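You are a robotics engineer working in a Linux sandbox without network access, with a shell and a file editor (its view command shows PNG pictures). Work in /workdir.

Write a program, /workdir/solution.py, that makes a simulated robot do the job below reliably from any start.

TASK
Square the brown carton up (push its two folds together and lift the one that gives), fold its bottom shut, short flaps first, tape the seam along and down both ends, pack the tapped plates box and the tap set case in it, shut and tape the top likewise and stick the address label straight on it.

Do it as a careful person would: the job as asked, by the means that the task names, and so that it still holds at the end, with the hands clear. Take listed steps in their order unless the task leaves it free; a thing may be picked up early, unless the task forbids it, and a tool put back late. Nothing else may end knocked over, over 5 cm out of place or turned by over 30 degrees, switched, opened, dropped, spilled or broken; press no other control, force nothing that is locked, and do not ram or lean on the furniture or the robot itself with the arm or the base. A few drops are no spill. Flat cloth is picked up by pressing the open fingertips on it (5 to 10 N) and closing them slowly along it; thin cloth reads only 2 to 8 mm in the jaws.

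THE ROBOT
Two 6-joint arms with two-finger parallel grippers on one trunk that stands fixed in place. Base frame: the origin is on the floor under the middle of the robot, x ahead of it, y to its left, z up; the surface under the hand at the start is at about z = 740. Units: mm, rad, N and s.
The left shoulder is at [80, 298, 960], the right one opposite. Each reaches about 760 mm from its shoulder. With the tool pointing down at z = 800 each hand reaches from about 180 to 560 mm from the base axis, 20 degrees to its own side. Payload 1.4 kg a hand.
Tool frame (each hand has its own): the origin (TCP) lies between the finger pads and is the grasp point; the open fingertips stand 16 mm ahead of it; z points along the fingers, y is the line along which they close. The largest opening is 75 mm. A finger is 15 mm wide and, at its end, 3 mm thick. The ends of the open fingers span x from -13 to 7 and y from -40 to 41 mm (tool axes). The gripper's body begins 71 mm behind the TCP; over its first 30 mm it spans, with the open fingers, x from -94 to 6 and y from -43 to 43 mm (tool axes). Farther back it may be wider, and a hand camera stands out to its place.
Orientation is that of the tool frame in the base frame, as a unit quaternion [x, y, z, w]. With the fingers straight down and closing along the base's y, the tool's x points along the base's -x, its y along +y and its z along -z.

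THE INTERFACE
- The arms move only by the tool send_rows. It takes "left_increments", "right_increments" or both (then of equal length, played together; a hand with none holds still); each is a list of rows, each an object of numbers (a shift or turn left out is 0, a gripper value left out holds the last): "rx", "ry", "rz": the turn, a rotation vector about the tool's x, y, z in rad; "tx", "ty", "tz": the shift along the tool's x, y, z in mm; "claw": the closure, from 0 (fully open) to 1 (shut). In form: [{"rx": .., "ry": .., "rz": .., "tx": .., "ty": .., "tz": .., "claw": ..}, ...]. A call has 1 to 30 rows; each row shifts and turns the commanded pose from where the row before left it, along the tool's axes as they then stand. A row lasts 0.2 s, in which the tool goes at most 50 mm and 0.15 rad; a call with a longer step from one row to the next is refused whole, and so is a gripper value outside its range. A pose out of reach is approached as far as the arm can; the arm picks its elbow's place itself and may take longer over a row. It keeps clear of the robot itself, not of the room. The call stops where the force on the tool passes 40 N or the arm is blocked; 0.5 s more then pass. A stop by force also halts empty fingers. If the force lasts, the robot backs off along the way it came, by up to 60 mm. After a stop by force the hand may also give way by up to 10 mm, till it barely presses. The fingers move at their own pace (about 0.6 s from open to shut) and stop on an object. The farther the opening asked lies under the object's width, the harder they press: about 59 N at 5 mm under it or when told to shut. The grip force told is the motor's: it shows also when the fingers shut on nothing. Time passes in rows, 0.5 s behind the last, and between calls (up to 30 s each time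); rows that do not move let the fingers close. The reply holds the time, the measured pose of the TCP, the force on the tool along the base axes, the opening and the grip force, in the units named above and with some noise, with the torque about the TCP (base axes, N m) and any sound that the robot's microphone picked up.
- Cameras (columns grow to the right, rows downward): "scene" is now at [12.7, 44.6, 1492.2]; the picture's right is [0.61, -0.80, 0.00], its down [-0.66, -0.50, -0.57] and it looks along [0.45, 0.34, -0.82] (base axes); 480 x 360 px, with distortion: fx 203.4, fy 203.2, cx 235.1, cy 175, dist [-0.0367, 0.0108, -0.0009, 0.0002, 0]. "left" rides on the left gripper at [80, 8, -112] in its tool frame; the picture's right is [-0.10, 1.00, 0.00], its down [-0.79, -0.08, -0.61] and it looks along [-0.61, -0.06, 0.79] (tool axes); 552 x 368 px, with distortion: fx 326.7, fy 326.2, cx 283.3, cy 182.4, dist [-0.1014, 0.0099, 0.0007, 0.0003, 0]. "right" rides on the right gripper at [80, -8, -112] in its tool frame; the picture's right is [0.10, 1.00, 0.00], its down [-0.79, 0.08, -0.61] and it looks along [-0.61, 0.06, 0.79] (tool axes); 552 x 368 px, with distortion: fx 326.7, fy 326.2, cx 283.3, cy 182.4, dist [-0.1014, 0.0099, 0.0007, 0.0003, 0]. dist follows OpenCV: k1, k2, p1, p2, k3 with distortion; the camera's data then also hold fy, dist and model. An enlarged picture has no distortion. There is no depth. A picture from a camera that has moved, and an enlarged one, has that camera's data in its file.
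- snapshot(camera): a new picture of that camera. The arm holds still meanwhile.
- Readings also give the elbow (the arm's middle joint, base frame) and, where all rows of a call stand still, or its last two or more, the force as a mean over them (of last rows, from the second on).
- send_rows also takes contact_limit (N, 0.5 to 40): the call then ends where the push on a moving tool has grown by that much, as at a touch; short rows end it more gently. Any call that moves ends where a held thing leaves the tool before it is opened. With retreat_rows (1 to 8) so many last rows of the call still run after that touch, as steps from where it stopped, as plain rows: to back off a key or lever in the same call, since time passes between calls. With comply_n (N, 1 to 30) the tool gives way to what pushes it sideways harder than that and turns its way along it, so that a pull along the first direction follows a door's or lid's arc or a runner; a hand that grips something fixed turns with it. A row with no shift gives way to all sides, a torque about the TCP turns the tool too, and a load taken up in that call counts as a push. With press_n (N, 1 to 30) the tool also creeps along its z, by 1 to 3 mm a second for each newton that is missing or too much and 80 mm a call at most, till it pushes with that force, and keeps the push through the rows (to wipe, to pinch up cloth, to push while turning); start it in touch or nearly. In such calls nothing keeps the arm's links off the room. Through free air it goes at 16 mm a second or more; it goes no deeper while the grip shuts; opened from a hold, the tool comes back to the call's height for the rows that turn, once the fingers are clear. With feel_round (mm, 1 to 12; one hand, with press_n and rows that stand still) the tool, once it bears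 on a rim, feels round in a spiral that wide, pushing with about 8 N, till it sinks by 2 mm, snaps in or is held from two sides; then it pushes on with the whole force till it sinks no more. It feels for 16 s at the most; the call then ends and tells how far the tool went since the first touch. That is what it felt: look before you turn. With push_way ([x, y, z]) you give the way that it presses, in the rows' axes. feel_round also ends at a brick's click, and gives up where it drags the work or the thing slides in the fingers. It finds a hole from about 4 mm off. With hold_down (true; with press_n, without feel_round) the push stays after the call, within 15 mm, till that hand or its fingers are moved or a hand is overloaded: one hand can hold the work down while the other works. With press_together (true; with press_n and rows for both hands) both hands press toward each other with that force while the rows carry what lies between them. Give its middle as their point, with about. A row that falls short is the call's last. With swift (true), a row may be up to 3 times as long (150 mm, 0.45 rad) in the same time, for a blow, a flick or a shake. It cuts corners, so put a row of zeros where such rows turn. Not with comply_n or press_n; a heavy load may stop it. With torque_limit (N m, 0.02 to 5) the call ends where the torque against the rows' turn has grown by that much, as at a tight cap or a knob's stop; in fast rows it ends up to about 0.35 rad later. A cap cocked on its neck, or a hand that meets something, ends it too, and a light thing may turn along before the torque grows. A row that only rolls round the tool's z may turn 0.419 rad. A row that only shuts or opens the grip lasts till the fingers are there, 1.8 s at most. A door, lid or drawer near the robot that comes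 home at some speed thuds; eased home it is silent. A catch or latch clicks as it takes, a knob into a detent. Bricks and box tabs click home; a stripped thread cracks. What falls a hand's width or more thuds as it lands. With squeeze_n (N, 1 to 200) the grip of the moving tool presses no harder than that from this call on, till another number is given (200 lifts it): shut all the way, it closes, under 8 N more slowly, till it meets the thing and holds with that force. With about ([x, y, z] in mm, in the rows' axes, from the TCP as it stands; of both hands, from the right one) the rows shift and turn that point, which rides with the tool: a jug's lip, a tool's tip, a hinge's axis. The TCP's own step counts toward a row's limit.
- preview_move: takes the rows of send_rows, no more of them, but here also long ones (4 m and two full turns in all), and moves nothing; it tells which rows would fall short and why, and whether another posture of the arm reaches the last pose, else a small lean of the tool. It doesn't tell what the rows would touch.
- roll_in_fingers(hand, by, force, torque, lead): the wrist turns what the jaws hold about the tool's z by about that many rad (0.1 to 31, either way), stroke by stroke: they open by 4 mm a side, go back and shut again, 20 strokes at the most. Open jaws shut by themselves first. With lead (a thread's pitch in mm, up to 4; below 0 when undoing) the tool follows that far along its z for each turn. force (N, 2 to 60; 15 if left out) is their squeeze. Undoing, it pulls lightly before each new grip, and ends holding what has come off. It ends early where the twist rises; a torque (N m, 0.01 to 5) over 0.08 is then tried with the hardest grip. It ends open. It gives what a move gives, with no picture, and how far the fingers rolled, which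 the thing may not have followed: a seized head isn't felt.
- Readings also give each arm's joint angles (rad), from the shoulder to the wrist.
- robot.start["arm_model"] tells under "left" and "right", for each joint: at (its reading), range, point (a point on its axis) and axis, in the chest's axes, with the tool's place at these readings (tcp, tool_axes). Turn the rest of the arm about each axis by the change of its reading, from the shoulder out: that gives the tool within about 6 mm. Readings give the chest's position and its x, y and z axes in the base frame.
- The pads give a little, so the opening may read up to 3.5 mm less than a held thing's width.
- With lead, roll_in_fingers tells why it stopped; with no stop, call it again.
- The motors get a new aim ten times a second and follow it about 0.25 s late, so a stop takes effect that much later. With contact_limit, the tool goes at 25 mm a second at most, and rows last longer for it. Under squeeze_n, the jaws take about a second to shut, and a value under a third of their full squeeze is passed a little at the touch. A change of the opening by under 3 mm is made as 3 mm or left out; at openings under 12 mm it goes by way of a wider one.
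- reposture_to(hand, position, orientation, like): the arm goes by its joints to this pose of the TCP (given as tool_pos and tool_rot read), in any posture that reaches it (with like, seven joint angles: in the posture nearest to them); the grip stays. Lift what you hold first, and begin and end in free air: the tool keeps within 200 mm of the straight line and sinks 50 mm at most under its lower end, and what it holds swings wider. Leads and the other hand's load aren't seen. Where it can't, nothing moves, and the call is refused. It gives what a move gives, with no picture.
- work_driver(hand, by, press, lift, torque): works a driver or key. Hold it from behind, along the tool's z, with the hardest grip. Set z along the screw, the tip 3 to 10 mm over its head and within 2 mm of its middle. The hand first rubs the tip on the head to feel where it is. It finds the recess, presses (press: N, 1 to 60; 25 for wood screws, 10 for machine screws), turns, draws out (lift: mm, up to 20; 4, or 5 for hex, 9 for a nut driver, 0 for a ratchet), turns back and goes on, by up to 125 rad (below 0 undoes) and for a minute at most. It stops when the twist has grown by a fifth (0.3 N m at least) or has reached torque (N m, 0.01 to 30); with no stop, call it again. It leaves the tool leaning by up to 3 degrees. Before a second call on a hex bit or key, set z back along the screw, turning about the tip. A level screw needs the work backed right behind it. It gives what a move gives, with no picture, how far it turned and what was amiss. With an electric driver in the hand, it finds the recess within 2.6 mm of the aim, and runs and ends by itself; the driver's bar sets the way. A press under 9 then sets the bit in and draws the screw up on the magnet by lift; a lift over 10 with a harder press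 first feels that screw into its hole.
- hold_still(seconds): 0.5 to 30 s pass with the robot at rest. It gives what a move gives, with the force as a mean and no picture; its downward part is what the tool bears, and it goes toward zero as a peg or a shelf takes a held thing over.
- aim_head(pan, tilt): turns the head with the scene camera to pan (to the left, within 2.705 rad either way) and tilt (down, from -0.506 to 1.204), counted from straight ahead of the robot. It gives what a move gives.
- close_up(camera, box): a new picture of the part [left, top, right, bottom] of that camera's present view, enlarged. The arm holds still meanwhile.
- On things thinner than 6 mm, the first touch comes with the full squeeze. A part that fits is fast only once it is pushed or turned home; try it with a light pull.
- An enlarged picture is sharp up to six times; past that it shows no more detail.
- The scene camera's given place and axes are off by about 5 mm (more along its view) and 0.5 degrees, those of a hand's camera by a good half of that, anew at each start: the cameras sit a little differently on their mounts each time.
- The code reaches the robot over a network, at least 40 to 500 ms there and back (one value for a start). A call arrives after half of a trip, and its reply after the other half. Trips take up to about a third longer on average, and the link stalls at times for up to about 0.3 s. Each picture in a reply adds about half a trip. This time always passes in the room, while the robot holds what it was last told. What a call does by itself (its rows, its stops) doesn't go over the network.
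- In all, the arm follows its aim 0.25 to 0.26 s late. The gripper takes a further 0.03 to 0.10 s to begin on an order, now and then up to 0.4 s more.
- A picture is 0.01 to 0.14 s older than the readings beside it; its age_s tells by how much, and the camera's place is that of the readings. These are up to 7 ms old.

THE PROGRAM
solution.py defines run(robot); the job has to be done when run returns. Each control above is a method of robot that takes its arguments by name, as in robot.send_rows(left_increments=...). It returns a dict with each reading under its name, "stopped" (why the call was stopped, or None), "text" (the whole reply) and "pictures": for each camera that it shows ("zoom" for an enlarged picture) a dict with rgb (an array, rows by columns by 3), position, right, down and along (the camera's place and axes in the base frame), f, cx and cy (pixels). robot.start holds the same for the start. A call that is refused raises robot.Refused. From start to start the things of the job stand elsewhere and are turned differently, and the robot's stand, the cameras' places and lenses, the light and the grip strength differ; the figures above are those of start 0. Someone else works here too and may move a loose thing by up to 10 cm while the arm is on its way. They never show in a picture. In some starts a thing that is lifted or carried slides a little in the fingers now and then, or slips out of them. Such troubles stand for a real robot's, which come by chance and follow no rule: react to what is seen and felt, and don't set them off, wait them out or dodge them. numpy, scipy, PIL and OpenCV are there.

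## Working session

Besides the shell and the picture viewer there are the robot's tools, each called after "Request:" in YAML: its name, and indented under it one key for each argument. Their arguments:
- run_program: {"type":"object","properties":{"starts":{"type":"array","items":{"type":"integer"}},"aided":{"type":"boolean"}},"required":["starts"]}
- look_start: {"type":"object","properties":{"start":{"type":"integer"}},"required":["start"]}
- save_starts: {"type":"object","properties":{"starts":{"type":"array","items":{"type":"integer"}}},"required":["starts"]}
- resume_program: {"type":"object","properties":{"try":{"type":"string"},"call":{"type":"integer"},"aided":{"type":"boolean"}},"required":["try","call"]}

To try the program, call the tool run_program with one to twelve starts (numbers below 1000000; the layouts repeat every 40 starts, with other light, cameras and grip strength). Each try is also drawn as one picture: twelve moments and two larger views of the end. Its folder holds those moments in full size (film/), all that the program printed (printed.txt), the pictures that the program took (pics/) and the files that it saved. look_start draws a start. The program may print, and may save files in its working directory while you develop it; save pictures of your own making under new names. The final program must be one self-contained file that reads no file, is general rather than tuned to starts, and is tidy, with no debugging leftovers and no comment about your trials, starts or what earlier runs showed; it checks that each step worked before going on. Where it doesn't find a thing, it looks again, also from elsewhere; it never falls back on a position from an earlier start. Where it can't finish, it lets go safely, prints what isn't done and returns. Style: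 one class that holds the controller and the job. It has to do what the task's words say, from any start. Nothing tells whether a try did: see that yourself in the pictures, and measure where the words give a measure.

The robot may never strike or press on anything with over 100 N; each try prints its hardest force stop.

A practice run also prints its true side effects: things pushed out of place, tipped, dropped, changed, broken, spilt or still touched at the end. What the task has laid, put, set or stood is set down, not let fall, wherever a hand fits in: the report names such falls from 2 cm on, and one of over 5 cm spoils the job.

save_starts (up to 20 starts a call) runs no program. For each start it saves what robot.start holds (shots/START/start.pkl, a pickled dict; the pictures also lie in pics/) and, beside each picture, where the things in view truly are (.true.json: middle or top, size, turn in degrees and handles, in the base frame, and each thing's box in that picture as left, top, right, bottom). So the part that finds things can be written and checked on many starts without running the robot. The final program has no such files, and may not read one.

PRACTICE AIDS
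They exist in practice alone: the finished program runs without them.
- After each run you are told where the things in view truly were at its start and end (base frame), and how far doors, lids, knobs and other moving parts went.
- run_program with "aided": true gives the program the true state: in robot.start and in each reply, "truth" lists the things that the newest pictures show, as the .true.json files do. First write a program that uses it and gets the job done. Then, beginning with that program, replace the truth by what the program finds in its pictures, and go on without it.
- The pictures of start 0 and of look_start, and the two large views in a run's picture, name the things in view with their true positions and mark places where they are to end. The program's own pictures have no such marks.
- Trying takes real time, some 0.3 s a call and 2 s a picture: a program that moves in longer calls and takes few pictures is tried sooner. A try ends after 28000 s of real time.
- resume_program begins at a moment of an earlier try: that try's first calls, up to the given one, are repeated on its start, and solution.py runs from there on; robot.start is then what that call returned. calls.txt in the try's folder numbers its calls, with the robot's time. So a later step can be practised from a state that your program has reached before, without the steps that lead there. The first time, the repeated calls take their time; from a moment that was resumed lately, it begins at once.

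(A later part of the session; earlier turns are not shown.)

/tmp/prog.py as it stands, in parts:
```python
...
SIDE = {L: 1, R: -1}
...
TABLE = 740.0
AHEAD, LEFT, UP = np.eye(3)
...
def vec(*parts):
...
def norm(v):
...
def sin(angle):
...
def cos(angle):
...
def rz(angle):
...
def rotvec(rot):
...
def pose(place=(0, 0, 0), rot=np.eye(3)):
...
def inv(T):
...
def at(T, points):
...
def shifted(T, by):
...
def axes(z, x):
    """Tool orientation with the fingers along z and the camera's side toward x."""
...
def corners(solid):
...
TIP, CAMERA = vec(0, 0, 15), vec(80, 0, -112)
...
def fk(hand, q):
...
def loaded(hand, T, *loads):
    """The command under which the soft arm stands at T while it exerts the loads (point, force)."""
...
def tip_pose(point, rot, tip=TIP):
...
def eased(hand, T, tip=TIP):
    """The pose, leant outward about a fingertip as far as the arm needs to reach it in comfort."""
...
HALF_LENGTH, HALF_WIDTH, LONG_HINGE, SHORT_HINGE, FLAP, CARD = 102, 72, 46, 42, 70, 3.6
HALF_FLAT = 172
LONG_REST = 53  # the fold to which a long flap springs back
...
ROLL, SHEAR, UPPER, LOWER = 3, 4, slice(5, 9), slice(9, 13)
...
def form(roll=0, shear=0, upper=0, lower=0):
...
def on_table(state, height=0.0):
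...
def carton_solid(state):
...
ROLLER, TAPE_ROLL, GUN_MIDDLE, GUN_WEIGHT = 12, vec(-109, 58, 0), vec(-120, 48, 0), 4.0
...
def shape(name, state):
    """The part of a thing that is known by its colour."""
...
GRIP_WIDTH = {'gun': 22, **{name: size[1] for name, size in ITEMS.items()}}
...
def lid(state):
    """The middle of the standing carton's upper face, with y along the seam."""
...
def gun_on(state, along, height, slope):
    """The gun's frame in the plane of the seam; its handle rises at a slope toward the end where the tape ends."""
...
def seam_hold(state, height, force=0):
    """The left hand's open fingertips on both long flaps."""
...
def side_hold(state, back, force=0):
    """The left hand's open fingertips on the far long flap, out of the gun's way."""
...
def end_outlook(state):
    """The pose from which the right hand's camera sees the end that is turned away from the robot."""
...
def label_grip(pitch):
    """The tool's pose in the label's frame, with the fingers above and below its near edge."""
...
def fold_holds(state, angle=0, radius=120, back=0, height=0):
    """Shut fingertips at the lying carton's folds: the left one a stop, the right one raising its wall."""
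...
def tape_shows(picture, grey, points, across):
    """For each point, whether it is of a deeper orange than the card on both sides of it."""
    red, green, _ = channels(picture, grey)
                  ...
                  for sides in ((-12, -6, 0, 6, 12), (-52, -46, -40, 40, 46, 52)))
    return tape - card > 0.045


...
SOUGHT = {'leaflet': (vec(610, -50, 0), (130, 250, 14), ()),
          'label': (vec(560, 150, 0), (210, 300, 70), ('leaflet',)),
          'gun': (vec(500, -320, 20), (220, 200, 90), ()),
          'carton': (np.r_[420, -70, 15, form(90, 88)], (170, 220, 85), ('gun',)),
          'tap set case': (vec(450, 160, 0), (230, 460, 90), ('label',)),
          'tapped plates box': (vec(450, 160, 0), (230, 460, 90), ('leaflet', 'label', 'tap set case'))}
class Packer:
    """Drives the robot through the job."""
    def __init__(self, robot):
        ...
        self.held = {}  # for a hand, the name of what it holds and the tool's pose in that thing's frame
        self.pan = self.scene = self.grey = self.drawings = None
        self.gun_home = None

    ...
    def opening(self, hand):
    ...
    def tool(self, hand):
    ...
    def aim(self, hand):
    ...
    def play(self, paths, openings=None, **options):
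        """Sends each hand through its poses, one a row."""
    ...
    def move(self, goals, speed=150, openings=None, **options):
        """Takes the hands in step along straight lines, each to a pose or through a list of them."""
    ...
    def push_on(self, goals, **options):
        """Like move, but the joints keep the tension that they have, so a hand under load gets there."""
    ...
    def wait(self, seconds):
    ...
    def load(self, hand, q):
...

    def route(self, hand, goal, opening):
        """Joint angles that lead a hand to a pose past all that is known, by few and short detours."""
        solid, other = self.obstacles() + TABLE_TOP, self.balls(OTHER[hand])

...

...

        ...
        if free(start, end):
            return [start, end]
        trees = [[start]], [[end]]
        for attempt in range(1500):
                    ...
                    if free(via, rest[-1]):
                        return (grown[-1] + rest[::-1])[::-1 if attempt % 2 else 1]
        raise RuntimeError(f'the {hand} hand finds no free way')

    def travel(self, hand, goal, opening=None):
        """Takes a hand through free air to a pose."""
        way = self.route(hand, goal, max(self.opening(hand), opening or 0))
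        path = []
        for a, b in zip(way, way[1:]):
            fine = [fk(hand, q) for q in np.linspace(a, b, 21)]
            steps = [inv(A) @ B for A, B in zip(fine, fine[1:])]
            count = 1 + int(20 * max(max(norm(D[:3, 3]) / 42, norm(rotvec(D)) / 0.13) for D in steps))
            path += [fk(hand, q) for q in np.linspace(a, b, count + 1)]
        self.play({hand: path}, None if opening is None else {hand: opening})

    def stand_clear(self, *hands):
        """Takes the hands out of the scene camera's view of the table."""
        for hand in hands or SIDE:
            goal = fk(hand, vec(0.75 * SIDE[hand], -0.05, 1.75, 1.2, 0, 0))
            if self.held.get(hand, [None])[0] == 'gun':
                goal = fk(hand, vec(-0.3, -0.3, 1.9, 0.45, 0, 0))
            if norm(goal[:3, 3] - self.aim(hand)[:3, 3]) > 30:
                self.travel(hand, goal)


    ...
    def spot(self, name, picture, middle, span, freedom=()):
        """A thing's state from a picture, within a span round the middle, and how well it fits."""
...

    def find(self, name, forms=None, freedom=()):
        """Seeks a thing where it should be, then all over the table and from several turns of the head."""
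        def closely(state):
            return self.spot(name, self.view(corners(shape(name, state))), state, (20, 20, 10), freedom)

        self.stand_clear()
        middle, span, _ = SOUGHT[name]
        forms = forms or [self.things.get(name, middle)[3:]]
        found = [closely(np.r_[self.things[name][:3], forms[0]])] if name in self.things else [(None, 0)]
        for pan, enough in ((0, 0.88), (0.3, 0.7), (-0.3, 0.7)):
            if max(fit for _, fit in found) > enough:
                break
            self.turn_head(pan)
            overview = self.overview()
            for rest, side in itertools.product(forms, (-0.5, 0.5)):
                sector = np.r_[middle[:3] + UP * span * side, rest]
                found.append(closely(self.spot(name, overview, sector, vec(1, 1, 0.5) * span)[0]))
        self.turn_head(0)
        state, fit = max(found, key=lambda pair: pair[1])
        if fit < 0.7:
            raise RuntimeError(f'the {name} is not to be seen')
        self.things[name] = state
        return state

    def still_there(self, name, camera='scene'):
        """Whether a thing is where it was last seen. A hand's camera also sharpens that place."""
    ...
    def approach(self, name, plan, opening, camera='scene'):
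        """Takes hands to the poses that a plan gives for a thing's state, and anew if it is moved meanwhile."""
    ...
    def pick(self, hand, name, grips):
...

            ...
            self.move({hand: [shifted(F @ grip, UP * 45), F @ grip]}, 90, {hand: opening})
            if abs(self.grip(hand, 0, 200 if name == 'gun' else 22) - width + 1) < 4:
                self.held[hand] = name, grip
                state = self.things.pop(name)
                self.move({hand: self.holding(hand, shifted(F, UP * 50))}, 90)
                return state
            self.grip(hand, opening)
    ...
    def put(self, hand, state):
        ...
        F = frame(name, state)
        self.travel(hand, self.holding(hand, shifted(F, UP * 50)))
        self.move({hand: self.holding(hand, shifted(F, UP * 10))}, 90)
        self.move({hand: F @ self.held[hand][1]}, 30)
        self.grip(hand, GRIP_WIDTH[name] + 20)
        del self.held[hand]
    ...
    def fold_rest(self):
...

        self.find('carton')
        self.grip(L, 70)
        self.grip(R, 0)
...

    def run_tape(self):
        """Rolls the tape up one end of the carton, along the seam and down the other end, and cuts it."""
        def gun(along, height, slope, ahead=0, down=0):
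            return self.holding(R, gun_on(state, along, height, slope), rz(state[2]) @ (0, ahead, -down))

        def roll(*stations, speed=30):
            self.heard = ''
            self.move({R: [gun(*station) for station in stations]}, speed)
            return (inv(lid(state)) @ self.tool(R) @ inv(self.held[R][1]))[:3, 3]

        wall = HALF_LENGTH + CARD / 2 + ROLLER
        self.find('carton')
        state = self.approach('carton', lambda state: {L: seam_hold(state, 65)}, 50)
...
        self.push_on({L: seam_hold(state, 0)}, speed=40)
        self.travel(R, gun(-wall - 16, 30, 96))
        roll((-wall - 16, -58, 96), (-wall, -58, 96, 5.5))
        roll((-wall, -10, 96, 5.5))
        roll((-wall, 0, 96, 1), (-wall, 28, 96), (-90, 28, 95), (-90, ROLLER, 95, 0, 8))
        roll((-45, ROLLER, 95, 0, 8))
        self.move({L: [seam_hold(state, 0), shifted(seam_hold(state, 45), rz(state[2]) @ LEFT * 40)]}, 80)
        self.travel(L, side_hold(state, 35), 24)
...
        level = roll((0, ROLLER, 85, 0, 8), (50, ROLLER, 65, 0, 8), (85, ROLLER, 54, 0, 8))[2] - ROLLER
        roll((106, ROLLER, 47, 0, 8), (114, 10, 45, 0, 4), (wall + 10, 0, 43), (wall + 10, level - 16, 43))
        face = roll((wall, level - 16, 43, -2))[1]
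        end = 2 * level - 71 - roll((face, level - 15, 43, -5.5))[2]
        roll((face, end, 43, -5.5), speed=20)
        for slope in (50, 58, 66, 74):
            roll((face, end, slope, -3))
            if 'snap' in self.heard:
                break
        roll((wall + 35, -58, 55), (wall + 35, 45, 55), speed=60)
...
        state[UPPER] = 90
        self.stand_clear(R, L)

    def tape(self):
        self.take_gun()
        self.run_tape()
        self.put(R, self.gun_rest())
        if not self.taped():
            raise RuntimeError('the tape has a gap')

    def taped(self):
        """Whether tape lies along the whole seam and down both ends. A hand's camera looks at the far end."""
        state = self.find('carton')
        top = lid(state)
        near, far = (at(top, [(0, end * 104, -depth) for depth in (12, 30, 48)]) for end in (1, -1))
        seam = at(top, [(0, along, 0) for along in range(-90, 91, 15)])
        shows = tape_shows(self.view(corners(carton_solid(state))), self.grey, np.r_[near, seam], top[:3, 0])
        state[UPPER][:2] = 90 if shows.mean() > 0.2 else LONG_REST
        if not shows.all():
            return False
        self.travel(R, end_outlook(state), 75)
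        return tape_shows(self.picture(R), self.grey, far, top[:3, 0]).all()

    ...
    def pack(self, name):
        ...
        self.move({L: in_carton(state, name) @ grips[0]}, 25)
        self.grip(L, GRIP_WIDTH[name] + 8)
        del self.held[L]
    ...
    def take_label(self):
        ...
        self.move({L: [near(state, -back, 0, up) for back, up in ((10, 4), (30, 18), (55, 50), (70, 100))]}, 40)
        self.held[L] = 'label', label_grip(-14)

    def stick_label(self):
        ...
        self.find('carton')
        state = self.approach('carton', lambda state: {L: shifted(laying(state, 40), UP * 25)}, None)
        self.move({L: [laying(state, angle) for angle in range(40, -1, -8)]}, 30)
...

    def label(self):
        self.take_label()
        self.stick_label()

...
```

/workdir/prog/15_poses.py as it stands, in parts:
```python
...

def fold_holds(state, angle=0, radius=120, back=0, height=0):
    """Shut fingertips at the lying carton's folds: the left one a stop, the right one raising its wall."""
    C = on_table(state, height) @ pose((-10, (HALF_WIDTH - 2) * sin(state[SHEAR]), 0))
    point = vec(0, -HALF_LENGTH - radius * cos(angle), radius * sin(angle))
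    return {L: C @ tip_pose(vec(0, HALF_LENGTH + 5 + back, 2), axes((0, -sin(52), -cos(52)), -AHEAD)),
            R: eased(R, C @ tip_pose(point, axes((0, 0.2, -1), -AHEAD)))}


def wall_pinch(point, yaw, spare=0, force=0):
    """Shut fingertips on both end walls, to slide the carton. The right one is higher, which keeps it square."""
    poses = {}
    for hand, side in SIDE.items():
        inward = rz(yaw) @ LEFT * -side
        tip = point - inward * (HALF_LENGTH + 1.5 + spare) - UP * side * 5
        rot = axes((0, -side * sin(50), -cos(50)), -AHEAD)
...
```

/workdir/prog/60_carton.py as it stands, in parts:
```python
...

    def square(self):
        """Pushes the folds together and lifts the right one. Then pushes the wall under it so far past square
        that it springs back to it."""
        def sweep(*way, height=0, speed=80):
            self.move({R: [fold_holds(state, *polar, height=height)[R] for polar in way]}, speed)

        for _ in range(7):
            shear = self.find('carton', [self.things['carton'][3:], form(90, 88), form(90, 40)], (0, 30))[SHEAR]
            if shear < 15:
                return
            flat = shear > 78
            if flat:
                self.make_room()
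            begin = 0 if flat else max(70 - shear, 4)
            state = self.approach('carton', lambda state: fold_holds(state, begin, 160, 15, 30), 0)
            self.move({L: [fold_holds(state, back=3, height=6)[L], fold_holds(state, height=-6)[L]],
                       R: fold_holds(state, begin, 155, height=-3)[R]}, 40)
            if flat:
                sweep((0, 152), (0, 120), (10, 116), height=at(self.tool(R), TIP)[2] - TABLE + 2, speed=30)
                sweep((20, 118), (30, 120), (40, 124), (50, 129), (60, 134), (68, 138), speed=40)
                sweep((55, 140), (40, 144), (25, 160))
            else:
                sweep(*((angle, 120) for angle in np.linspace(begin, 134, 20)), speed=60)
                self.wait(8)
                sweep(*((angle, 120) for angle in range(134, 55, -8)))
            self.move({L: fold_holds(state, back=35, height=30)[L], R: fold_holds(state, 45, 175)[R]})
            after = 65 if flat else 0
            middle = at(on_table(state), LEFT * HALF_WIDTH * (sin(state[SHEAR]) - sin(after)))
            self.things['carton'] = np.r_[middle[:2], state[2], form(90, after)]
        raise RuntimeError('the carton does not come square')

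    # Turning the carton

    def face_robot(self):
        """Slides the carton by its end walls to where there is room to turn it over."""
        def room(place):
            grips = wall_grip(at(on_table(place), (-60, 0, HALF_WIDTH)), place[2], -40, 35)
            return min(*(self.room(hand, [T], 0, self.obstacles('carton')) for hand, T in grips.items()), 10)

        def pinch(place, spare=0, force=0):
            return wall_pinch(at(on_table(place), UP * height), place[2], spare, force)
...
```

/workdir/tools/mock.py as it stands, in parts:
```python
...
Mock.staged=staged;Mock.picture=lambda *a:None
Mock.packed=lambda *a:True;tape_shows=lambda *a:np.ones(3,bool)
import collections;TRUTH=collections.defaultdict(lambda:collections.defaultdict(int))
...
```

```bash
cd /workdir && cat > /tmp/e.py <<'E'
exec(open('tools/ed.py').read())
put('''    def run_tape(self):
        """Rolls the tape up one end of the carton, along the seam and down the other end, and cuts it."""
        def gun(along, height, slope, ahead=0, down=0):
            return self.holding(R, gun_on(state, along, height, slope), rz(state[2]) @ (0, ahead, -down))

        def roll(*stations, speed=30):
            """Gives how far along the seam and how high the roller has got."""
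            self.heard = ''
            self.move({R: [gun(*station) for station in stations]}, speed)
            return (inv(lid(state)) @ self.tool(R) @ inv(self.held[R][1]))[1:3, 3]

        wall = HALF_LENGTH + CARD / 2 + ROLLER
        state = self.approach('carton', lambda state: {L: seam_hold(state, 65)}, 50)
        self.move({L: [seam_hold(state, 66 * cos(state[UPPER][0]), 2), seam_hold(state, 2, 14)]}, 40)
        self.push_on({L: seam_hold(state, 0)}, speed=40)
        self.travel(R, gun(-wall - 20, 0, 96))
        roll((-wall - 20, -58, 96), speed=80)
        roll((-wall, -58, 96, 5.5))
        roll((-wall, -10, 96, 5.5))
        lag = -88 - roll((-wall, 0, 96, 1), (-wall, 32, 96), (-88, 32, 95))[0]
        _, level = roll((lag - 88, 32, 95), (lag - 88, ROLLER, 95), (lag - 92, ROLLER, 95, 0, 8))
        if level < -3:
            raise RuntimeError('the roller does not get onto the carton')
        roll((lag - 45, level, 95, 0, 6.5))
        self.move({L: [seam_hold(state, 0), shifted(seam_hold(state, 45), rz(state[2]) @ LEFT * 40)]}, 80)
        self.travel(L, side_hold(state, 35), 24)
        self.move({L: [side_hold(state, 0), side_hold(state, 0, 20)]}, 40)
        lag = 85 - roll((0, level, 85, 0, 6.5), (50, level, 65, 0, 6.5), (85, level, 54, 0, 6.5))[0]
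        roll((lag + 104, level, 47, 0, 6.5), (lag + 112, level - 2, 45, 0, 3))
        for out in (12, 22, 32):
            if roll((wall + out, level - 8, 43), (wall + out, level - 28, 43))[1] < level - 15:
                break
        else:
            raise RuntimeError("the roller does not get over the carton's edge")
        face = roll((wall, level - 28, 43, -2))[0]
        end = 2 * level - 95 - roll((face, level - 27, 43, -5.5))[1]
        roll((face, end, 43, -5.5), speed=20)
        for slope in (50, 58, 66, 74):
            roll((face, end, slope, -3))
            if 'snap' in self.heard:
                break
        roll((wall + 35, -58, 55), (wall + 35, 45, 55), speed=80)
        self.move({L: [side_hold(state, 0), side_hold(state, 35)]}, 60)
        state[UPPER] = 90
        self.stand_clear(L)
''')
put('''    def tape(self):
        for _ in range(3):
            if self.taped():
                return
            self.take_gun()
            self.run_tape()
            self.put(R, self.gun_rest())
        raise RuntimeError('the tape has a gap')
''')
put('''    def taped(self):
        """Whether tape lies along the whole seam and down both ends. A hand's camera looks at the far end."""
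        lower = self.things['carton'][LOWER]
        state = self.find('carton', [form(upper=(fold, fold, 90, 90), lower=lower) for fold in (LONG_REST, 90)])
        top = lid(state)
        near, far = (at(top, [(0, end * 104, -depth) for depth in (12, 30, 48)]) for end in (1, -1))
        seam = at(top, [(0, along, 0) for along in range(-90, 91, 15)])
        if not tape_shows(self.view(corners(carton_solid(state))), self.grey, np.r_[near, seam], top[:3, 0]):
            return False
        self.travel(R, end_outlook(state), 75)
        return tape_shows(self.picture(R), self.grey, far, top[:3, 0])
''')
sub('"""For each point, whether it is of a deeper orange than the card on both sides of it."""','"""Whether all the points are of a deeper orange than the card on both sides of them."""')
sub("return tape - card > 0.045","return np.all(tape - card > 0.045)")
put('''    def find(self, name, forms=None, freedom=()):
        """Seeks a thing where it should be, then all over the table and from several turns of the head."""
        def closely(*states):
            picture = self.view(corners(shape(name, states[0])))
            return [self.spot(name, picture, state, (20, 20, 10), freedom) for state in states]

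        self.stand_clear()
        middle, span, _ = SOUGHT[name]
        forms = forms or [self.things.get(name, middle)[3:]]
        found = closely(*(np.r_[self.things[name][:3], rest] for rest in forms)) if name in self.things else [(None, 0)]
        for pan, enough in ((0, 0.88), (0.3, 0.7), (-0.3, 0.7)):
            if max(fit for _, fit in found) > enough:
                break
            self.turn_head(pan)
            overview = self.overview()
            for rest, side in itertools.product(forms, (-0.5, 0.5)):
                sector = np.r_[middle[:3] + UP * span * side, rest]
                found += closely(self.spot(name, overview, sector, vec(1, 1, 0.5) * span)[0])
        self.turn_head(0)
        state, fit = max(found, key=lambda pair: pair[1])
        if fit < 0.7:
            raise RuntimeError(f'the {name} is not to be seen')
        self.things[name] = state
        return state
''')
put('''    def stand_clear(self, *hands):
        """Takes the hands out of the scene camera's view; one with a load waits low over where it took it."""
        for hand in hands or SIDE:
            goal = self.lifted[hand] if hand in self.held else fk(hand, vec(0.75 * SIDE[hand], -0.05, 1.75, 1.2, 0, 0))
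            if norm(goal[:3, 3] - self.aim(hand)[:3, 3]) > 30:
                self.travel(hand, goal)
''')
sub("        self.pan = self.scene =","        self.lifted = {}  # for a hand, its pose just after it took that thing up\n        self.pan = self.scene =")
sub("""                self.move({hand: self.holding(hand, shifted(F, UP * 50))}, 90)
""","""                self.lifted[hand] = self.holding(hand, shifted(F, UP * 35))
                self.move({hand: self.lifted[hand]}, 90)
""")
sub("self.travel(hand, self.holding(hand, shifted(F, UP * 50)))","self.travel(hand, self.holding(hand, shifted(F, UP * 35)))")
sub("        self.held[L] = 'label', label_grip(-14)\n","        self.held[L], self.lifted[L] = ('label', label_grip(-14)), self.aim(L)\n")
sub("""        self.find('carton')
        state = self.approach('carton', lambda state: {L: shifted(laying""","""        state = self.approach('carton', lambda state: {L: shifted(laying""")
sub("""    def label(self):
""","""    def label(self):
        self.find('carton')
""")
put('''    def routes(self, hand, goal, opening):
        """Lists of joint angles that lead a hand to a pose past all that is known, by few and short detours."""
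'''.replace('routes','route')+'XX') if 0 else None
sub('''    def route(self, hand, goal, opening):
        """Joint angles that lead a hand''','''    def routes(self, hand, goal, opening):
        """Yields lists of joint angles that lead a hand''')
sub("""            return [start, end]
""","""            yield [start, end]
            return
""")
sub("""                        return (grown[-1] + rest[::-1])[::-1 if attempt % 2 else 1]
        raise RuntimeError(f'the {hand} hand finds no free way')
""","""                        yield (grown[-1] + rest[::-1])[::-1 if attempt % 2 else 1]
""")
put('''    def travel(self, hand, goal, opening=None):
        """Takes a hand through free air to a pose. A load is kept low and over the table."""
        def risk(way):
            line = np.array([self.load(hand, q)[:, :3].mean(0) for a, b in zip(way, way[1:]) for q in np.linspace(a, b, 8)])
            x, y, z = line[1:].T
            return norm(np.diff(line, axis=0)) @ (z - TABLE + 3 * np.maximum(np.maximum(340 - x, -340 - y), 0))

        ways = self.routes(hand, goal, max(self.opening(hand), opening or 0))
        way = min(itertools.islice(ways, 8), key=risk, default=None) if hand in self.held else next(ways, None)
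        if way is None:
            raise RuntimeError(f'the {hand} hand finds no free way')
        path = []
        for a, b in zip(way, way[1:]):
            fine = [fk(hand, q) for q in np.linspace(a, b, 21)]
            steps = [inv(A) @ B for A, B in zip(fine, fine[1:])]
            count = 1 + int(20 * max(max(norm(D[:3, 3]) / 42, norm(rotvec(D)) / 0.13) for D in steps))
            path += [fk(hand, q) for q in np.linspace(a, b, count + 1)]
        self.play({hand: path}, None if opening is None else {hand: opening})
''')
sub("if abs(self.grip(hand, 0, 200 if name == 'gun' else 22) - width + 1) < 4:","if width / 2 < self.grip(hand, 0, 200 if name == 'gun' else 22) < width + 3:")
sub("self.grip(hand, GRIP_WIDTH[name] + 20)","self.grip(hand, self.opening(hand) + 20)")
sub("self.grip(L, GRIP_WIDTH[name] + 8)","self.grip(L, self.opening(L) + 8)")
E
python3 /tmp/e.py; grep -n -A8 "^SOUGHT" prog/*.py; cat >> tools/mock.py <<'E'
def taped(self):
    self.flag=not getattr(self,'flag',False)
    if not self.flag: Packer.taped(self)
    return not self.flag
Mock.taped=taped
E
sed -i 's/tape_shows=lambda \*a:np.ones(3,bool)/tape_shows=lambda *a:True/' tools/mock.py;  LIM=6,-5,15 OMP_NUM_THREADS=1 python3 tools/m.py "[1,2]" staged tape "staged(90)" tape return_gun shut label press_label
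```

```text
prog/20_vision.py:275:SOUGHT = {'leaflet': (vec(610, -50, 0), (130, 250, 14), ()),
prog/20_vision.py-276-          'label': (vec(560, 150, 0), (210, 300, 70), ('leaflet',)),
prog/20_vision.py-277-          'gun': (vec(500, -320, 20), (220, 200, 90), ()),
prog/20_vision.py-278-          'carton': (np.r_[420, -70, 15, form(90, 88)], (170, 220, 85), ('gun',)),
prog/20_vision.py-279-          'tap set case': (vec(450, 160, 0), (230, 460, 90), ('label',)),
prog/20_vision.py-280-          'tapped plates box': (vec(450, 160, 0), (230, 460, 90), ('leaflet', 'label', 'tap set case'))}
1 <module>:1 tape:1528 run_tape:1510 RuntimeError("the roller does not get over the carton's edge")
3s
     ('run_tape:1504', 'right') [52.4 70.   5.8] 
2 <module>:1 tape:1528 run_tape:1510 RuntimeError("the roller does not get over the carton's edge")
3s
     ('run_tape:1504', 'right') [52.7 58.7  5.3] 
     ('run_tape:1507', 'right') [ 29.9 -16.2  43.7] ('robot', 28)
```

```bash
cd /workdir && echo "if not os.environ.get('CMD'): loaded=lambda hand,T,*l:T" >> tools/mock.py;  LIM=6,3,15 OMP_NUM_THREADS=1 python3 tools/m.py "[1,2]" staged tape "staged(90)" tape return_gun shut label press_label; ./build exp/d5.py
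```

```text
1 <module>:1 press_label:1610 find_bright:612 TypeError("'NoneType' object is not subscriptable")
15s
     ('run_tape:1504', 'right') [48.  70.   5.4] 
     ('take_label:1587', 'left') [ 12.9  -0.  526.7] ('label', -88)
     ('take_label:1588', 'left') [ 10.8   0.7 490.9] ('label', -86)
2 <module>:1 press_label:1610 find_bright:612 TypeError("'NoneType' object is not subscriptable")
15s
     ('run_tape:1504', 'right') [47.2 58.6  5.4] 
     ('run_tape:1507', 'right') [34.2 -2.3 41.7] ('robot', 28)
     ('run_tape:1511', 'right') [34.9  1.9 46.8] ('robot', 28)
     ('take_label:1587', 'left') [ 17.8  -0.  518.9] ('label', -88)
     ('take_label:1588', 'left') [ 17.    0.7 468.8] ('label', -86)
```

Request:
run_program:
  starts: [2,3,5,6]
  aided: true

```text
start 2: the program ran to its end; ended at 941 s after 617 calls; force stops 0; side effects: none; picture: runs/075_start2/film.png
truly, at the start (base frame, mm): brown carton middle [378.0, -17.0, 742.0], turned -93.0 degrees; tapped plates box middle [326.0, 169.0, 762.0], turned -92.0 degrees; brown carton inside top [339.0, -15.0, 813.0], turned -93.0 degrees; tap set case middle [424.0, 304.0, 754.0], turned -127.0 degrees; address label middle [584.0, 254.0, 815.0], turned -79.0 degrees; brown carton front bottom flap middle [297.0, -13.0, 742.0], turned to 0.0 degrees (shut 90.0, open 0.0); brown carton left bottom flap middle [302.0, 17.0, 748.0], turned to 0.0 degrees (shut 90.0, open 0.0); brown carton back bottom flap middle [289.0, -153.0, 751.0], turned to 0.0 degrees (shut 90.0, open 0.0); brown carton left wall middle [380.0, 13.0, 748.0], turned to 2.0 degrees (shut 90.0, open 0.0); brown carton back wall middle [371.0, -157.0, 751.0], turned to 178.0 degrees (shut 90.0, open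 0.0); brown carton left top flap middle [457.0, 9.0, 748.0], turned to 0.0 degrees (shut 90.0, open 0.0); brown carton front top flap middle [459.0, -22.0, 742.0], turned to 0.0 degrees (shut 90.0, open 0.0); brown carton back top flap middle [452.0, -161.0, 751.0], turned to 0.0 degrees (shut 90.0, open 0.0); label feeder middle [610.0, 259.0, 777.0], turned -79.0 degrees; leaflet middle [688.0, -75.0, 873.0], turned -90.0 degrees; red tape gun middle [451.0, -382.0, 769.0], turned 12.0 degrees
truly, at the end (base frame, mm): tapped plates box middle [367.0, 461.0, 762.0], turned 0.0 degrees; brown carton inside top [341.0, 39.0, 814.0], turned -86.0 degrees; tap set case middle [365.0, 341.0, 754.0], turned -179.0 degrees; address label middle [584.0, 254.0, 815.0], turned -79.0 degrees
truly, parts that move: brown carton front bottom flap turns from 90 (shut) to 0 (open) degrees: 0 at the start, 0 to 0.3 on the way, -0 at the end; brown carton left bottom flap turns from 90 (shut) to 0 (open) degrees: 0 at the start, 0 to 0.4 on the way, 0.4 at the end; brown carton back bottom flap turns from 90 (shut) to 0 (open) degrees: 0 at the start, 0 to 0.5 on the way, 0.3 at the end; brown carton left wall turns from 90 (shut) to 0 (open) degrees: 2 at the start, 2 to 2 on the way, 2 at the end; brown carton back wall turns from 90 (shut) to 0 (open) degrees: 178 at the start, 178 to 178 on the way, 178 at the end; brown carton left top flap turns from 90 (shut) to 0 (open) degrees: 0 at the start, 0 to 0.4 on the way, 0.4 at the end; brown carton front top flap turns from 90 (shut) to 0 (open) degrees: 0 at the start, 0 to 0.3 on the way, -0 at the end; brown carton back top flap turns from 90 (shut) to 0 (open) degrees: 0 at the start, 0 to 0.5 on the way, 0.3 at the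 end
FAILED square the carton ['2#398 there is no room to square the carton', '2#501 there is no room to square the carton', '2#604 there is no room to square the carton']

start 3: the program ran to its end; ended at 1081 s after 505 calls; force stops 1, the hardest at 42 N; side effects: none; picture: runs/075_start3/film.png
truly, at the start (base frame, mm): brown carton middle [389.0, -120.0, 742.0], turned -83.0 degrees; tapped plates box middle [368.0, 230.0, 762.0], turned 86.0 degrees; brown carton inside top [349.0, -125.0, 813.0], turned -83.0 degrees; tap set case middle [467.0, 98.0, 754.0], turned -8.0 degrees; address label middle [495.0, 268.0, 815.0], turned -94.0 degrees; knurled thumb nut middle [213.0, 508.0, 773.0], turned 0.0 degrees; thick washer middle [213.0, 451.0, 774.0], turned 0.0 degrees; brown carton left bottom flap middle [308.0, -100.0, 748.0], turned to 0.0 degrees (shut 90.0, open 0.0); brown carton front bottom flap middle [308.0, -130.0, 742.0], turned to 0.0 degrees (shut 90.0, open 0.0); jig parts board middle [183.0, 565.0, 759.0], turned 0.0 degrees; brown carton left wall middle [385.0, -90.0, 748.0], turned to 2.0 degrees (shut 90.0, open 0.0); brown carton left top flap middle [462.0, -81.0, 748.0], turned to 0.0 degrees (shut 90.0, open 0.0); brown carton back bottom flap middle [325.0, -269.0, 751.0], turned to 0.0 degrees (shut 90.0, open 0.0); brown carton front top flap middle [469.0, -110.0, 742.0], turned to 0.0 degrees (shut 90.0, open 0.0); brown carton back wall middle [406.0, -259.0, 751.0], turned to 178.0 degrees (shut 90.0, open 0.0); brown carton back top flap middle [486.0, -249.0, 751.0], turned to 0.0 degrees (shut 90.0, open 0.0)
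truly, at the end (base frame, mm): brown carton middle [393.0, -69.0, 742.0], turned -104.0 degrees; tapped plates box middle [368.0, 230.0, 762.0], turned 86.0 degrees; brown carton inside top [354.0, -60.0, 814.0], turned -104.0 degrees; tap set case middle [360.0, 422.0, 754.0], turned 0.0 degrees; address label middle [495.0, 268.0, 815.0], turned -94.0 degrees
truly, parts that move: brown carton left bottom flap turns from 90 (shut) to 0 (open) degrees: 0 at the start, 0 to 0.5 on the way, 0.3 at the end; brown carton front bottom flap turns from 90 (shut) to 0 (open) degrees: 0 at the start, -0.1 to 0.1 on the way, 0 at the end; brown carton left wall turns from 90 (shut) to 0 (open) degrees: 2 at the start, 2 to 2 on the way, 2 at the end; brown carton left top flap turns from 90 (shut) to 0 (open) degrees: 0 at the start, 0 to 0.4 on the way, 0.3 at the end; brown carton back bottom flap turns from 90 (shut) to 0 (open) degrees: 0 at the start, 0 to 0.7 on the way, 0.6 at the end; brown carton front top flap turns from 90 (shut) to 0 (open) degrees: 0 at the start, 0 to 0.1 on the way, 0 at the end; brown carton back wall turns from 90 (shut) to 0 (open) degrees: 178 at the start, 178 to 178 on the way, 178 at the end; brown carton back top flap turns from 90 (shut) to 0 (open) degrees: 0 at the start, 0 to 0.6 on the way, 0.4 at the end
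FAILED square the carton ['2#148 stopped in row 5 (left hand): the held thing ', '2#352 the carton does not come square', '2#492 stopped in row 7 (right hand): the force on t']

start 5: the program ran to its end; ended at 1133 s after 638 calls; force stops 0; side effects: none; picture: runs/075_start5/film.png
truly, at the start (base frame, mm): brown carton middle [443.0, -65.0, 742.0], turned -84.0 degrees; tapped plates box middle [319.0, 178.0, 762.0], turned 157.0 degrees; brown carton inside top [404.0, -69.0, 813.0], turned -84.0 degrees; tap set case middle [498.0, 132.0, 754.0], turned 133.0 degrees; address label middle [625.0, 240.0, 815.0], turned -73.0 degrees; brown carton left bottom flap middle [363.0, -44.0, 748.0], turned to 0.0 degrees (shut 90.0, open 0.0); brown carton front bottom flap middle [363.0, -74.0, 742.0], turned to 0.0 degrees (shut 90.0, open 0.0); brown carton back bottom flap middle [378.0, -213.0, 751.0], turned to 0.0 degrees (shut 90.0, open 0.0); brown carton left wall middle [440.0, -35.0, 748.0], turned to 2.0 degrees (shut 90.0, open 0.0); label feeder middle [650.0, 247.0, 777.0], turned -73.0 degrees; brown carton back wall middle [459.0, -204.0, 751.0], turned to 178.0 degrees (shut 90.0, open 0.0); brown carton left top flap middle [517.0, -26.0, 748.0], turned to 0.0 degrees (shut 90.0, open 0.0); brown carton front top flap middle [524.0, -56.0, 742.0], turned to 0.0 degrees (shut 90.0, open 0.0); brown carton back top flap middle [540.0, -195.0, 751.0], turned to 0.0 degrees (shut 90.0, open 0.0); knurled thumb nut middle [153.0, 508.0, 773.0], turned 0.0 degrees; red tape gun middle [478.0, -390.0, 769.0], turned 6.0 degrees
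truly, at the end (base frame, mm): brown carton middle [391.0, 31.0, 742.0], turned -86.0 degrees; tapped plates box middle [367.0, 380.0, 762.0], turned 180.0 degrees; brown carton inside top [351.0, 28.0, 813.0], turned -86.0 degrees; tap set case middle [366.0, 500.0, 754.0], turned 180.0 degrees; address label middle [625.0, 240.0, 815.0], turned -73.0 degrees
truly, parts that move: brown carton left bottom flap turns from 90 (shut) to 0 (open) degrees: 0 at the start, 0 to 0.4 on the way, 0.4 at the end; brown carton front bottom flap turns from 90 (shut) to 0 (open) degrees: 0 at the start, 0 to 0.1 on the way, 0 at the end; brown carton back bottom flap turns from 90 (shut) to 0 (open) degrees: 0 at the start, 0 to 0.5 on the way, 0.3 at the end; brown carton left wall turns from 90 (shut) to 0 (open) degrees: 2 at the start, 2 to 2 on the way, 2 at the end; brown carton back wall turns from 90 (shut) to 0 (open) degrees: 178 at the start, 178 to 178 on the way, 178 at the end; brown carton left top flap turns from 90 (shut) to 0 (open) degrees: 0 at the start, 0 to 0.4 on the way, 0.3 at the end; brown carton front top flap turns from 90 (shut) to 0 (open) degrees: 0 at the start, 0 to 0.1 on the way, 0 at the end; brown carton back top flap turns from 90 (shut) to 0 (open) degrees: 0 at the start, 0 to 0.5 on the way, 0.3 at the end
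FAILED square the carton ['2#368 the carton does not come square', '2#522 there is no room to square the carton', '2#625 there is no room to square the carton']

start 6: the program ran to its end; ended at 1132 s after 893 calls; force stops 0; side effects: none; picture: runs/075_start6/film.png
truly, at the start (base frame, mm): brown carton middle [438.0, -6.0, 742.0], turned -116.0 degrees; tapped plates box middle [354.0, 160.0, 762.0], turned 7.0 degrees; brown carton inside top [402.0, 11.0, 813.0], turned -116.0 degrees; tap set case middle [444.0, 295.0, 754.0], turned 121.0 degrees; address label middle [560.0, 257.0, 815.0], turned -104.0 degrees; brown carton back bottom flap middle [303.0, -97.0, 751.0], turned to 0.0 degrees (shut 90.0, open 0.0); thick washer middle [163.0, 501.0, 774.0], turned 0.0 degrees; knurled thumb nut middle [163.0, 558.0, 773.0], turned 0.0 degrees; brown carton front bottom flap middle [364.0, 29.0, 742.0], turned to 0.0 degrees (shut 90.0, open 0.0); brown carton back wall middle [377.0, -132.0, 751.0], turned to 178.0 degrees (shut 90.0, open 0.0); brown carton left bottom flap middle [381.0, 55.0, 748.0], turned to 0.0 degrees (shut 90.0, open 0.0); drill bush middle [163.0, 615.0, 759.0], turned 0.0 degrees; jig parts board middle [133.0, 615.0, 759.0], turned 0.0 degrees; brown carton left wall middle [451.0, 21.0, 748.0], turned to 2.0 degrees (shut 90.0, open 0.0); brown carton back top flap middle [450.0, -168.0, 751.0], turned to 0.0 degrees (shut 90.0, open 0.0); brown carton front top flap middle [511.0, -42.0, 742.0], turned to 0.0 degrees (shut 90.0, open 0.0)
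truly, at the end (base frame, mm): tapped plates box middle [362.0, 458.0, 762.0], turned 0.0 degrees; brown carton inside top [338.0, 68.0, 813.0], turned -81.0 degrees; tap set case middle [403.0, 538.0, 754.0], turned -1.0 degrees; address label middle [560.0, 257.0, 815.0], turned -104.0 degrees
truly, parts that move: brown carton back bottom flap turns from 90 (shut) to 0 (open) degrees: 0 at the start, 0 to 0.4 on the way, 0.4 at the end; brown carton front bottom flap turns from 90 (shut) to 0 (open) degrees: 0 at the start, 0 to 0.2 on the way, 0 at the end; brown carton back wall turns from 90 (shut) to 0 (open) degrees: 178 at the start, 178 to 178 on the way, 178 at the end; brown carton left bottom flap turns from 90 (shut) to 0 (open) degrees: 0 at the start, 0 to 0.4 on the way, 0.4 at the end; brown carton left wall turns from 90 (shut) to 0 (open) degrees: 2 at the start, 2 to 2 on the way, 2 at the end; brown carton back top flap turns from 90 (shut) to 0 (open) degrees: 0 at the start, 0 to 0.4 on the way, 0.4 at the end; brown carton front top flap turns from 90 (shut) to 0 (open) degrees: 0 at the start, 0 to 0.1 on the way, -0 at the end; brown carton left top flap turns from 90 (shut) to 0 (open) degrees: 0 at the start, 0 to 0.4 on the way, 0.4 at the end
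FAILED square the carton ['1#20 the leaflet is not to be seen', '2#467 there is no room to square the carton', '2#729 there is no room to square the carton', '2#880 there is no room to square the carton']
```

```bash
cd /workdir && cat > /tmp/a.py <<'E'
exec(open('/workdir/tools/v.py').read())
for s in (5,3):
    D=load(75,s)
    n=[i+1 for i,l in enumerate(D['log']) if 'sweep' in l['who']][0]
    st=[q for q in D['pics'] if q['n']<n][-1]['things']['carton'];print(s,st[:5],D['saved'][1][0])
    trace(D,'square',F=on_table(st),since=n-1,most=4)
D=load(75,2)
for q in [q for q in D['pics'] if 300<q['n']<400 and q.get('spots') and q['spots'][0][0]=='carton' and 'make_room' in D['log'][q['n']-1]['who']][:6]: print(q['n'],q['spots'][0][1][:5],round(q['spots'][0][2],2))
D=load(75,6)
for q in D['pics'][:14]: print(q['n'],[(s[1],round(s[2],2)) for s in q.get('spots',[])],end=' ')
E
python3 /tmp/a.py | sed 's/np.float64//g;s/array//g'; grep -v "^#" exp/e4.py | head -40
```

```text
5 [399.2 -51.    2.4  90.   86.3] 136
187 move l[-10 177 1] d[0 0 -5] F[0 6 7] o0 r[-11 -187 0] d[1 0 -3] F[0 -1 8] o0 [403.  -52.  746.5] y2.0 t0 w[2.]
188 move l[-10 177 1] d[0 0 -5] F[0 5 6] o0 r[-10 -162 19] d[0 16 3] F[1 -6 0] o0 [403.  -45.5 754.5] y2.0 t3 w[2.]
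189 move l[-9 179 1] d[-1 -2 -5] F[-1 14 11] o0 r[-19 -132 126] d[9 48 2] F[-1 -15 6] o0 [397.5 -28.5 808.5] y1.0 t21 w[2.]
190 move l[-9 177 2] d[-1 0 -6] F[0 6 8] o0 r[-8 -177 68] d[-2 0 0] F[1 0 -1] o0 [402.5 -45.  746.5] y3.0 t0 w[2.]
3 [ 385.9 -150.6  -14.1   90.    86.1] 137
194 move l[-10 177 1] d[0 0 -5] F[-2 4 6] o0 r[-8 -188 1] d[-2 1 -4] F[1 -3 19] o0 [ 383.  -148.   746.5] y-14.0 t0 w[2.]
195 move l[-10 177 1] d[0 0 -5] F[0 6 6] o0 r[-9 -162 21] d[-2 16 2] F[1 -7 -1] o0 [ 384.  -139.5  755. ] y-14.0 t3 w[2.]
196 move l[-7 181 1] d[-3 -4 -5] F[0 12 10] o0 r[-20 -131 125] d[10 47 2] F[1 -17 7] o0 [ 381.  -121.5  807. ] y-16.0 t21 w[2.]
197 move l[-7 178 2] d[-3 -2 -6] F[0 7 7] o0 r[-8 -178 67] d[-2 1 1] F[-1 0 1] o0 [ 383.  -138.   746.5] y-13.0 t0 w[2.]
2 [] 5 [] 6 [(([620.5, -87.4,  -1.7]), (0.64)), (([620.3, -87.4,  -1.8]), (0.64))] 7 [(([619.5, -88.8,   0.5]), (0.69))] 8 [(([619.6, -88.8,   0.6]), (0.69))] 10 [] 11 [(([619.8, -86.7,  -1.7]), (0.67)), (([619.8, -70.4,  -1.9]), (0.61))] 12 [(([621.9, -86.8,  -0.8]), (0.66))] 13 [(([620.5, -76.6,  -0.1]), (0.65))] 15 [] 16 [(([614.5, -81.9,  -0.5]), (0.72)), (([614.5, -81.9,  -0.5]), (0.72))] 17 [(([617.9, -78.8,   0.3]), (0.69))] 18 [(([618.2, -78.8,   0.2]), (0.69))] 20 [] def experiment(c):
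    C=pose((412,-10,740))
    RR=axes((0,0.15,-1),vec(-1,0,0))
    def arc(th,r): return C@tip((-15,-100-r*np.cos(np.radians(th)),r*np.sin(np.radians(th))),RR)
    th=78
    for goal in (0,125,135):
        if goal:
            c.move(right=[arc(t,125) for t in np.arange(th,goal+1,5)],v=100);c.say(str(goal),R,L);c.zoom(C[:3,3]+vec(0,-70,50),90);c.state()
            c.wait(5)
            th=goal
        for t2 in (85,65,45):
            if t2<th:
                c.move(right=[arc(t,125) for t in np.arange(th,t2-1,-5)],v=100);c.say('back %d'%t2,R);c.state();th=t2
    c.wait(10);c.state()
```

```bash
cd /workdir; cat > /tmp/e.py <<'E'
exec(open('tools/ed.py').read())
put('''def fold_holds(state, angle=0, radius=120, back=0, height=0):
    """Shut fingertips at the lying carton's folds: the left one a stop, the right one raising its wall."""
    C = on_table(state, height) @ pose((-10, (HALF_WIDTH - 2) * sin(state[SHEAR]), 0))
    point = vec(0, -HALF_LENGTH - radius * cos(angle), radius * sin(angle))
    return {L: C @ tip_pose(vec(0, HALF_LENGTH + 5 + back, 2), axes((0, -sin(52), -cos(52)), -AHEAD)),
            R: eased(R, C @ tip_pose(point, axes((0, 0.3 - angle / 900, -1), -AHEAD)))}


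def fold_squeeze(state, height, tilt, force):
    """The right hand pushing along the flat carton, which is tilted up about its left fold."""
    along = rz(state[2]) @ (0, cos(tilt), -sin(tilt))
    point = at(on_table(state, height), (-10, HALF_FLAT + 3, 0)) - along * (2 * HALF_FLAT + 2)
    return loaded(R, eased(R, tip_pose(point, rz(state[2]) @ axes((0, 0.3, -1), -AHEAD))), (point, along * force))
''')
put('''    def square(self):
        """Pushes the folds together and lifts the right one. Then pushes the wall under it so far past square
        that it springs back to it."""
        for height in (4.5, 3.5, 5.5, 4, 2.5, 5, 6.5):
            shear = self.find('carton', [self.things['carton'][3:], form(90, 88), form(90, 40)], (0, 30))[SHEAR]
            if shear < 15:
                return
            flat = shear > 78
            if flat:
                self.make_room()
            begin = 0 if flat else max(70 - shear, 4)
            state = self.approach('carton', lambda state: fold_holds(state, begin, 160, 15, 30), 0)
            self.move({L: [fold_holds(state, back=3, height=6)[L], fold_holds(state, height=-6)[L]],
                       R: fold_holds(state, begin, 155, height=-3)[R]}, 40)
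            if flat:
                self.lift_fold(state, at(self.tool(R), TIP)[2] - TABLE + height)
            else:
                self.move({R: [fold_holds(state, angle)[R] for angle in np.linspace(begin, 134, 20)]}, 60)
                self.wait(8)
                self.move({R: [fold_holds(state, angle)[R] for angle in range(134, 55, -8)]}, 100)
            self.move({L: fold_holds(state, back=35, height=30)[L], R: fold_holds(state, 45, 175)[R]})
            after = 65 if flat else 0
            middle = at(on_table(state), LEFT * HALF_WIDTH * (sin(state[SHEAR]) - sin(after)))
            self.things['carton'] = np.r_[middle[:2], state[2], form(90, after)]
        raise RuntimeError('the carton does not come square')

    def lift_fold(self, state, height):
        """Lifts the flat carton's right fold by a fingertip at the height between its two layers, and pushes
        harder until they part."""
        def span():
            return norm(at(self.tool(L), TIP) - at(self.tool(R), TIP))

        self.move({R: fold_holds(state, 0, 152, height=height)[R]}, 30)
        self.push_on({R: fold_holds(state, 0, 148, height=height)[R]}, speed=30)
        self.move({R: [fold_squeeze(state, height, tilt, 7 if tilt else 4) for tilt in (0, 3, 10, 17, 24)]}, 40)
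        for force in range(10, 29, 3):
            before = span()
            self.move({R: fold_squeeze(state, height, 24, force)}, 15)
            if span() < before - 10:
                break
        self.move({R: [fold_squeeze(state, height, tilt, 4) for tilt in (24, 17, 10)]}, 50)
        self.move({R: fold_holds(state, 20, 165)[R]}, 40)
''')
E
python3 /tmp/e.py; cat > exp/d4.py <<'E'
def experiment(p):
    p.make_room();p.checkpoint('room');p.square();say(tcarton())
E
./build -r 075_start5 1 exp/d4.py; sed -n 92,112p prog/20_vision.py
```

```text
resume 075_start5 136

def find_bright(picture, box, middle, span):
    """Where the outline of a box, given at the origin, is brighter inside than outside; and how well, up to 1."""
    B, half = box
    image = np.where(picture['hidden'], np.nan, cv2.GaussianBlur(np.log(picture['rgb'].mean(-1) + 15), (0, 0), 0.8))
    normals = np.array([AHEAD, LEFT, -AHEAD, -LEFT])[:, None]
    pixel = norm(vec(*middle[:2], TABLE) - picture['pose'][:3, 3]) / picture['focus'][0]

    def score(states, step):
        rim = normals + np.roll(normals, 1, 0) * np.linspace(-0.85, 0.85, 4 if step > 8 else 12)[:, None]
        contrast = 0
        for level in (UP, -UP)[:1 + int(half[2] > 5)]:
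            inner, outer = (spread(at(B, (rim + level) * half + normals * side * max(0.8 * step, pixel)), states)
                            for side in (-1, 1))
            seen = level[2] > 0 or ((outer - inner) * (picture['pose'][:3, 3] - inner)).sum(-1) > 0
            contrast += seen * (sample(image, project(picture, inner)) - sample(image, project(picture, outer)))
        sides = np.nan_to_num(contrast / (abs(contrast) + 0.08), nan=0.2).mean(-1)
        return 0.7 * sides.mean(-1) + 0.3 * sides.min(-1)

    return search(score, middle, span, 11, norm(half))
```

Request:
resume_program:
  try: "075_start5"
  call: 136
  aided: true

```text
start 5: the program ran to its end; ended at 426 s after 115 calls; force stops 0; side effects: none; picture: runs/076_start5/film.png
truly, at the start (base frame, mm): brown carton middle [443.0, -65.0, 742.0], turned -84.0 degrees; tapped plates box middle [319.0, 178.0, 762.0], turned 157.0 degrees; brown carton inside top [404.0, -69.0, 813.0], turned -84.0 degrees; tap set case middle [498.0, 132.0, 754.0], turned 133.0 degrees; address label middle [625.0, 240.0, 815.0], turned -73.0 degrees; brown carton left bottom flap middle [363.0, -44.0, 748.0], turned to 0.0 degrees (shut 90.0, open 0.0); brown carton front bottom flap middle [363.0, -74.0, 742.0], turned to 0.0 degrees (shut 90.0, open 0.0); brown carton back bottom flap middle [378.0, -213.0, 751.0], turned to 0.0 degrees (shut 90.0, open 0.0); brown carton left wall middle [440.0, -35.0, 748.0], turned to 2.0 degrees (shut 90.0, open 0.0); label feeder middle [650.0, 247.0, 777.0], turned -73.0 degrees; brown carton back wall middle [459.0, -204.0, 751.0], turned to 178.0 degrees (shut 90.0, open 0.0); brown carton left top flap middle [517.0, -26.0, 748.0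], turned to 0.0 degrees (shut 90.0, open 0.0); brown carton front top flap middle [524.0, -56.0, 742.0], turned to 0.0 degrees (shut 90.0, open 0.0); brown carton back top flap middle [540.0, -195.0, 751.0], turned to 0.0 degrees (shut 90.0, open 0.0); knurled thumb nut middle [153.0, 508.0, 773.0], turned 0.0 degrees; red tape gun middle [478.0, -390.0, 769.0], turned 6.0 degrees
truly, at the end (base frame, mm): brown carton middle [387.0, 31.0, 742.0], turned -88.0 degrees; tapped plates box middle [367.0, 380.0, 762.0], turned 180.0 degrees; tap set case middle [366.0, 500.0, 754.0], turned -180.0 degrees; address label middle [625.0, 240.0, 815.0], turned -73.0 degrees
truly, parts that move: brown carton left bottom flap turns from 90 (shut) to 0 (open) degrees: 0 at the start, 0 to 0.4 on the way, 0.4 at the end; brown carton front bottom flap turns from 90 (shut) to 0 (open) degrees: 0 at the start, 0 to 0.1 on the way, 0.1 at the end; brown carton back bottom flap turns from 90 (shut) to 0 (open) degrees: 0 at the start, 0 to 0.5 on the way, 0.5 at the end; brown carton left wall turns from 90 (shut) to 0 (open) degrees: 2 at the start, 2 to 135 on the way, 89.7 at the end; brown carton back wall turns from 90 (shut) to 0 (open) degrees: 178 at the start, 45 to 178 on the way, 90.3 at the end; brown carton left top flap turns from 90 (shut) to 0 (open) degrees: 0 at the start, 0 to 3.9 on the way, 1.4 at the end; brown carton front top flap turns from 90 (shut) to 0 (open) degrees: 0 at the start, 0 to 0 on the way, 0 at the end; brown carton back top flap turns from 90 (shut) to 0 (open) degrees: 0 at the start, -1 to 0 on the way, -1 at the end
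[387.   30.5 813.5] yaw 2 tilt 0 wall [89.7]  STALE
```

```bash
cd /workdir && cat >> tools/v.py <<'E'
def lifting(D,most=12):
    for n in [i+1+D['offset'] for i,l in enumerate(D['log']) if 'lift_fold' in l['who'] and 'lift_fold' not in D['log'][i-1]['who']]:
        st=[q for q in D['pics'] if q['n']<n][-1]['things']['carton'];F=on_table(st);o=[]
        for l in D['log'][n-2-D['offset']:][:most+2]:
            if o and 'lift_fold' not in l['who']: break
            o.append('z%.1f F%.0f %s'%(at(inv(F)@l['tool'][R],TIP)[2],norm(vec(*l['right_wrist_force'])),tc(l).split(' ')[-1]))
        print(n,' | '.join(o))
E
cat > /tmp/a.py <<'E'
exec(open('/workdir/tools/v.py').read())
lifting(load(76))
E
python3 /tmp/a.py
```

```text
192 z0.2 F8 w[2.] | z4.2 F1 w[2.] | z5.3 F1 w[2.] | z144.0 F3 w[2.] | z146.1 F6 w[2.1] | z146.8 F10 w[6.1] | z149.3 F5 w[30.7] | z68.2 F1 w[4.2] | z57.4 F2 w[4.2]
212 z0.1 F7 w[4.2] | z2.6 F1 w[4.2] | z4.1 F1 w[4.2] | z145.5 F0 w[17.5] | z147.1 F5 w[20.4] | z149.1 F5 w[27.8] | z151.1 F5 w[34.] | z153.2 F4 w[42.4] | z155.8 F4 w[48.3] | z158.9 F3 w[52.] | z161.9 F2 w[52.1] | z68.1 F0 w[14.4] | z57.6 F1 w[14.4]
```

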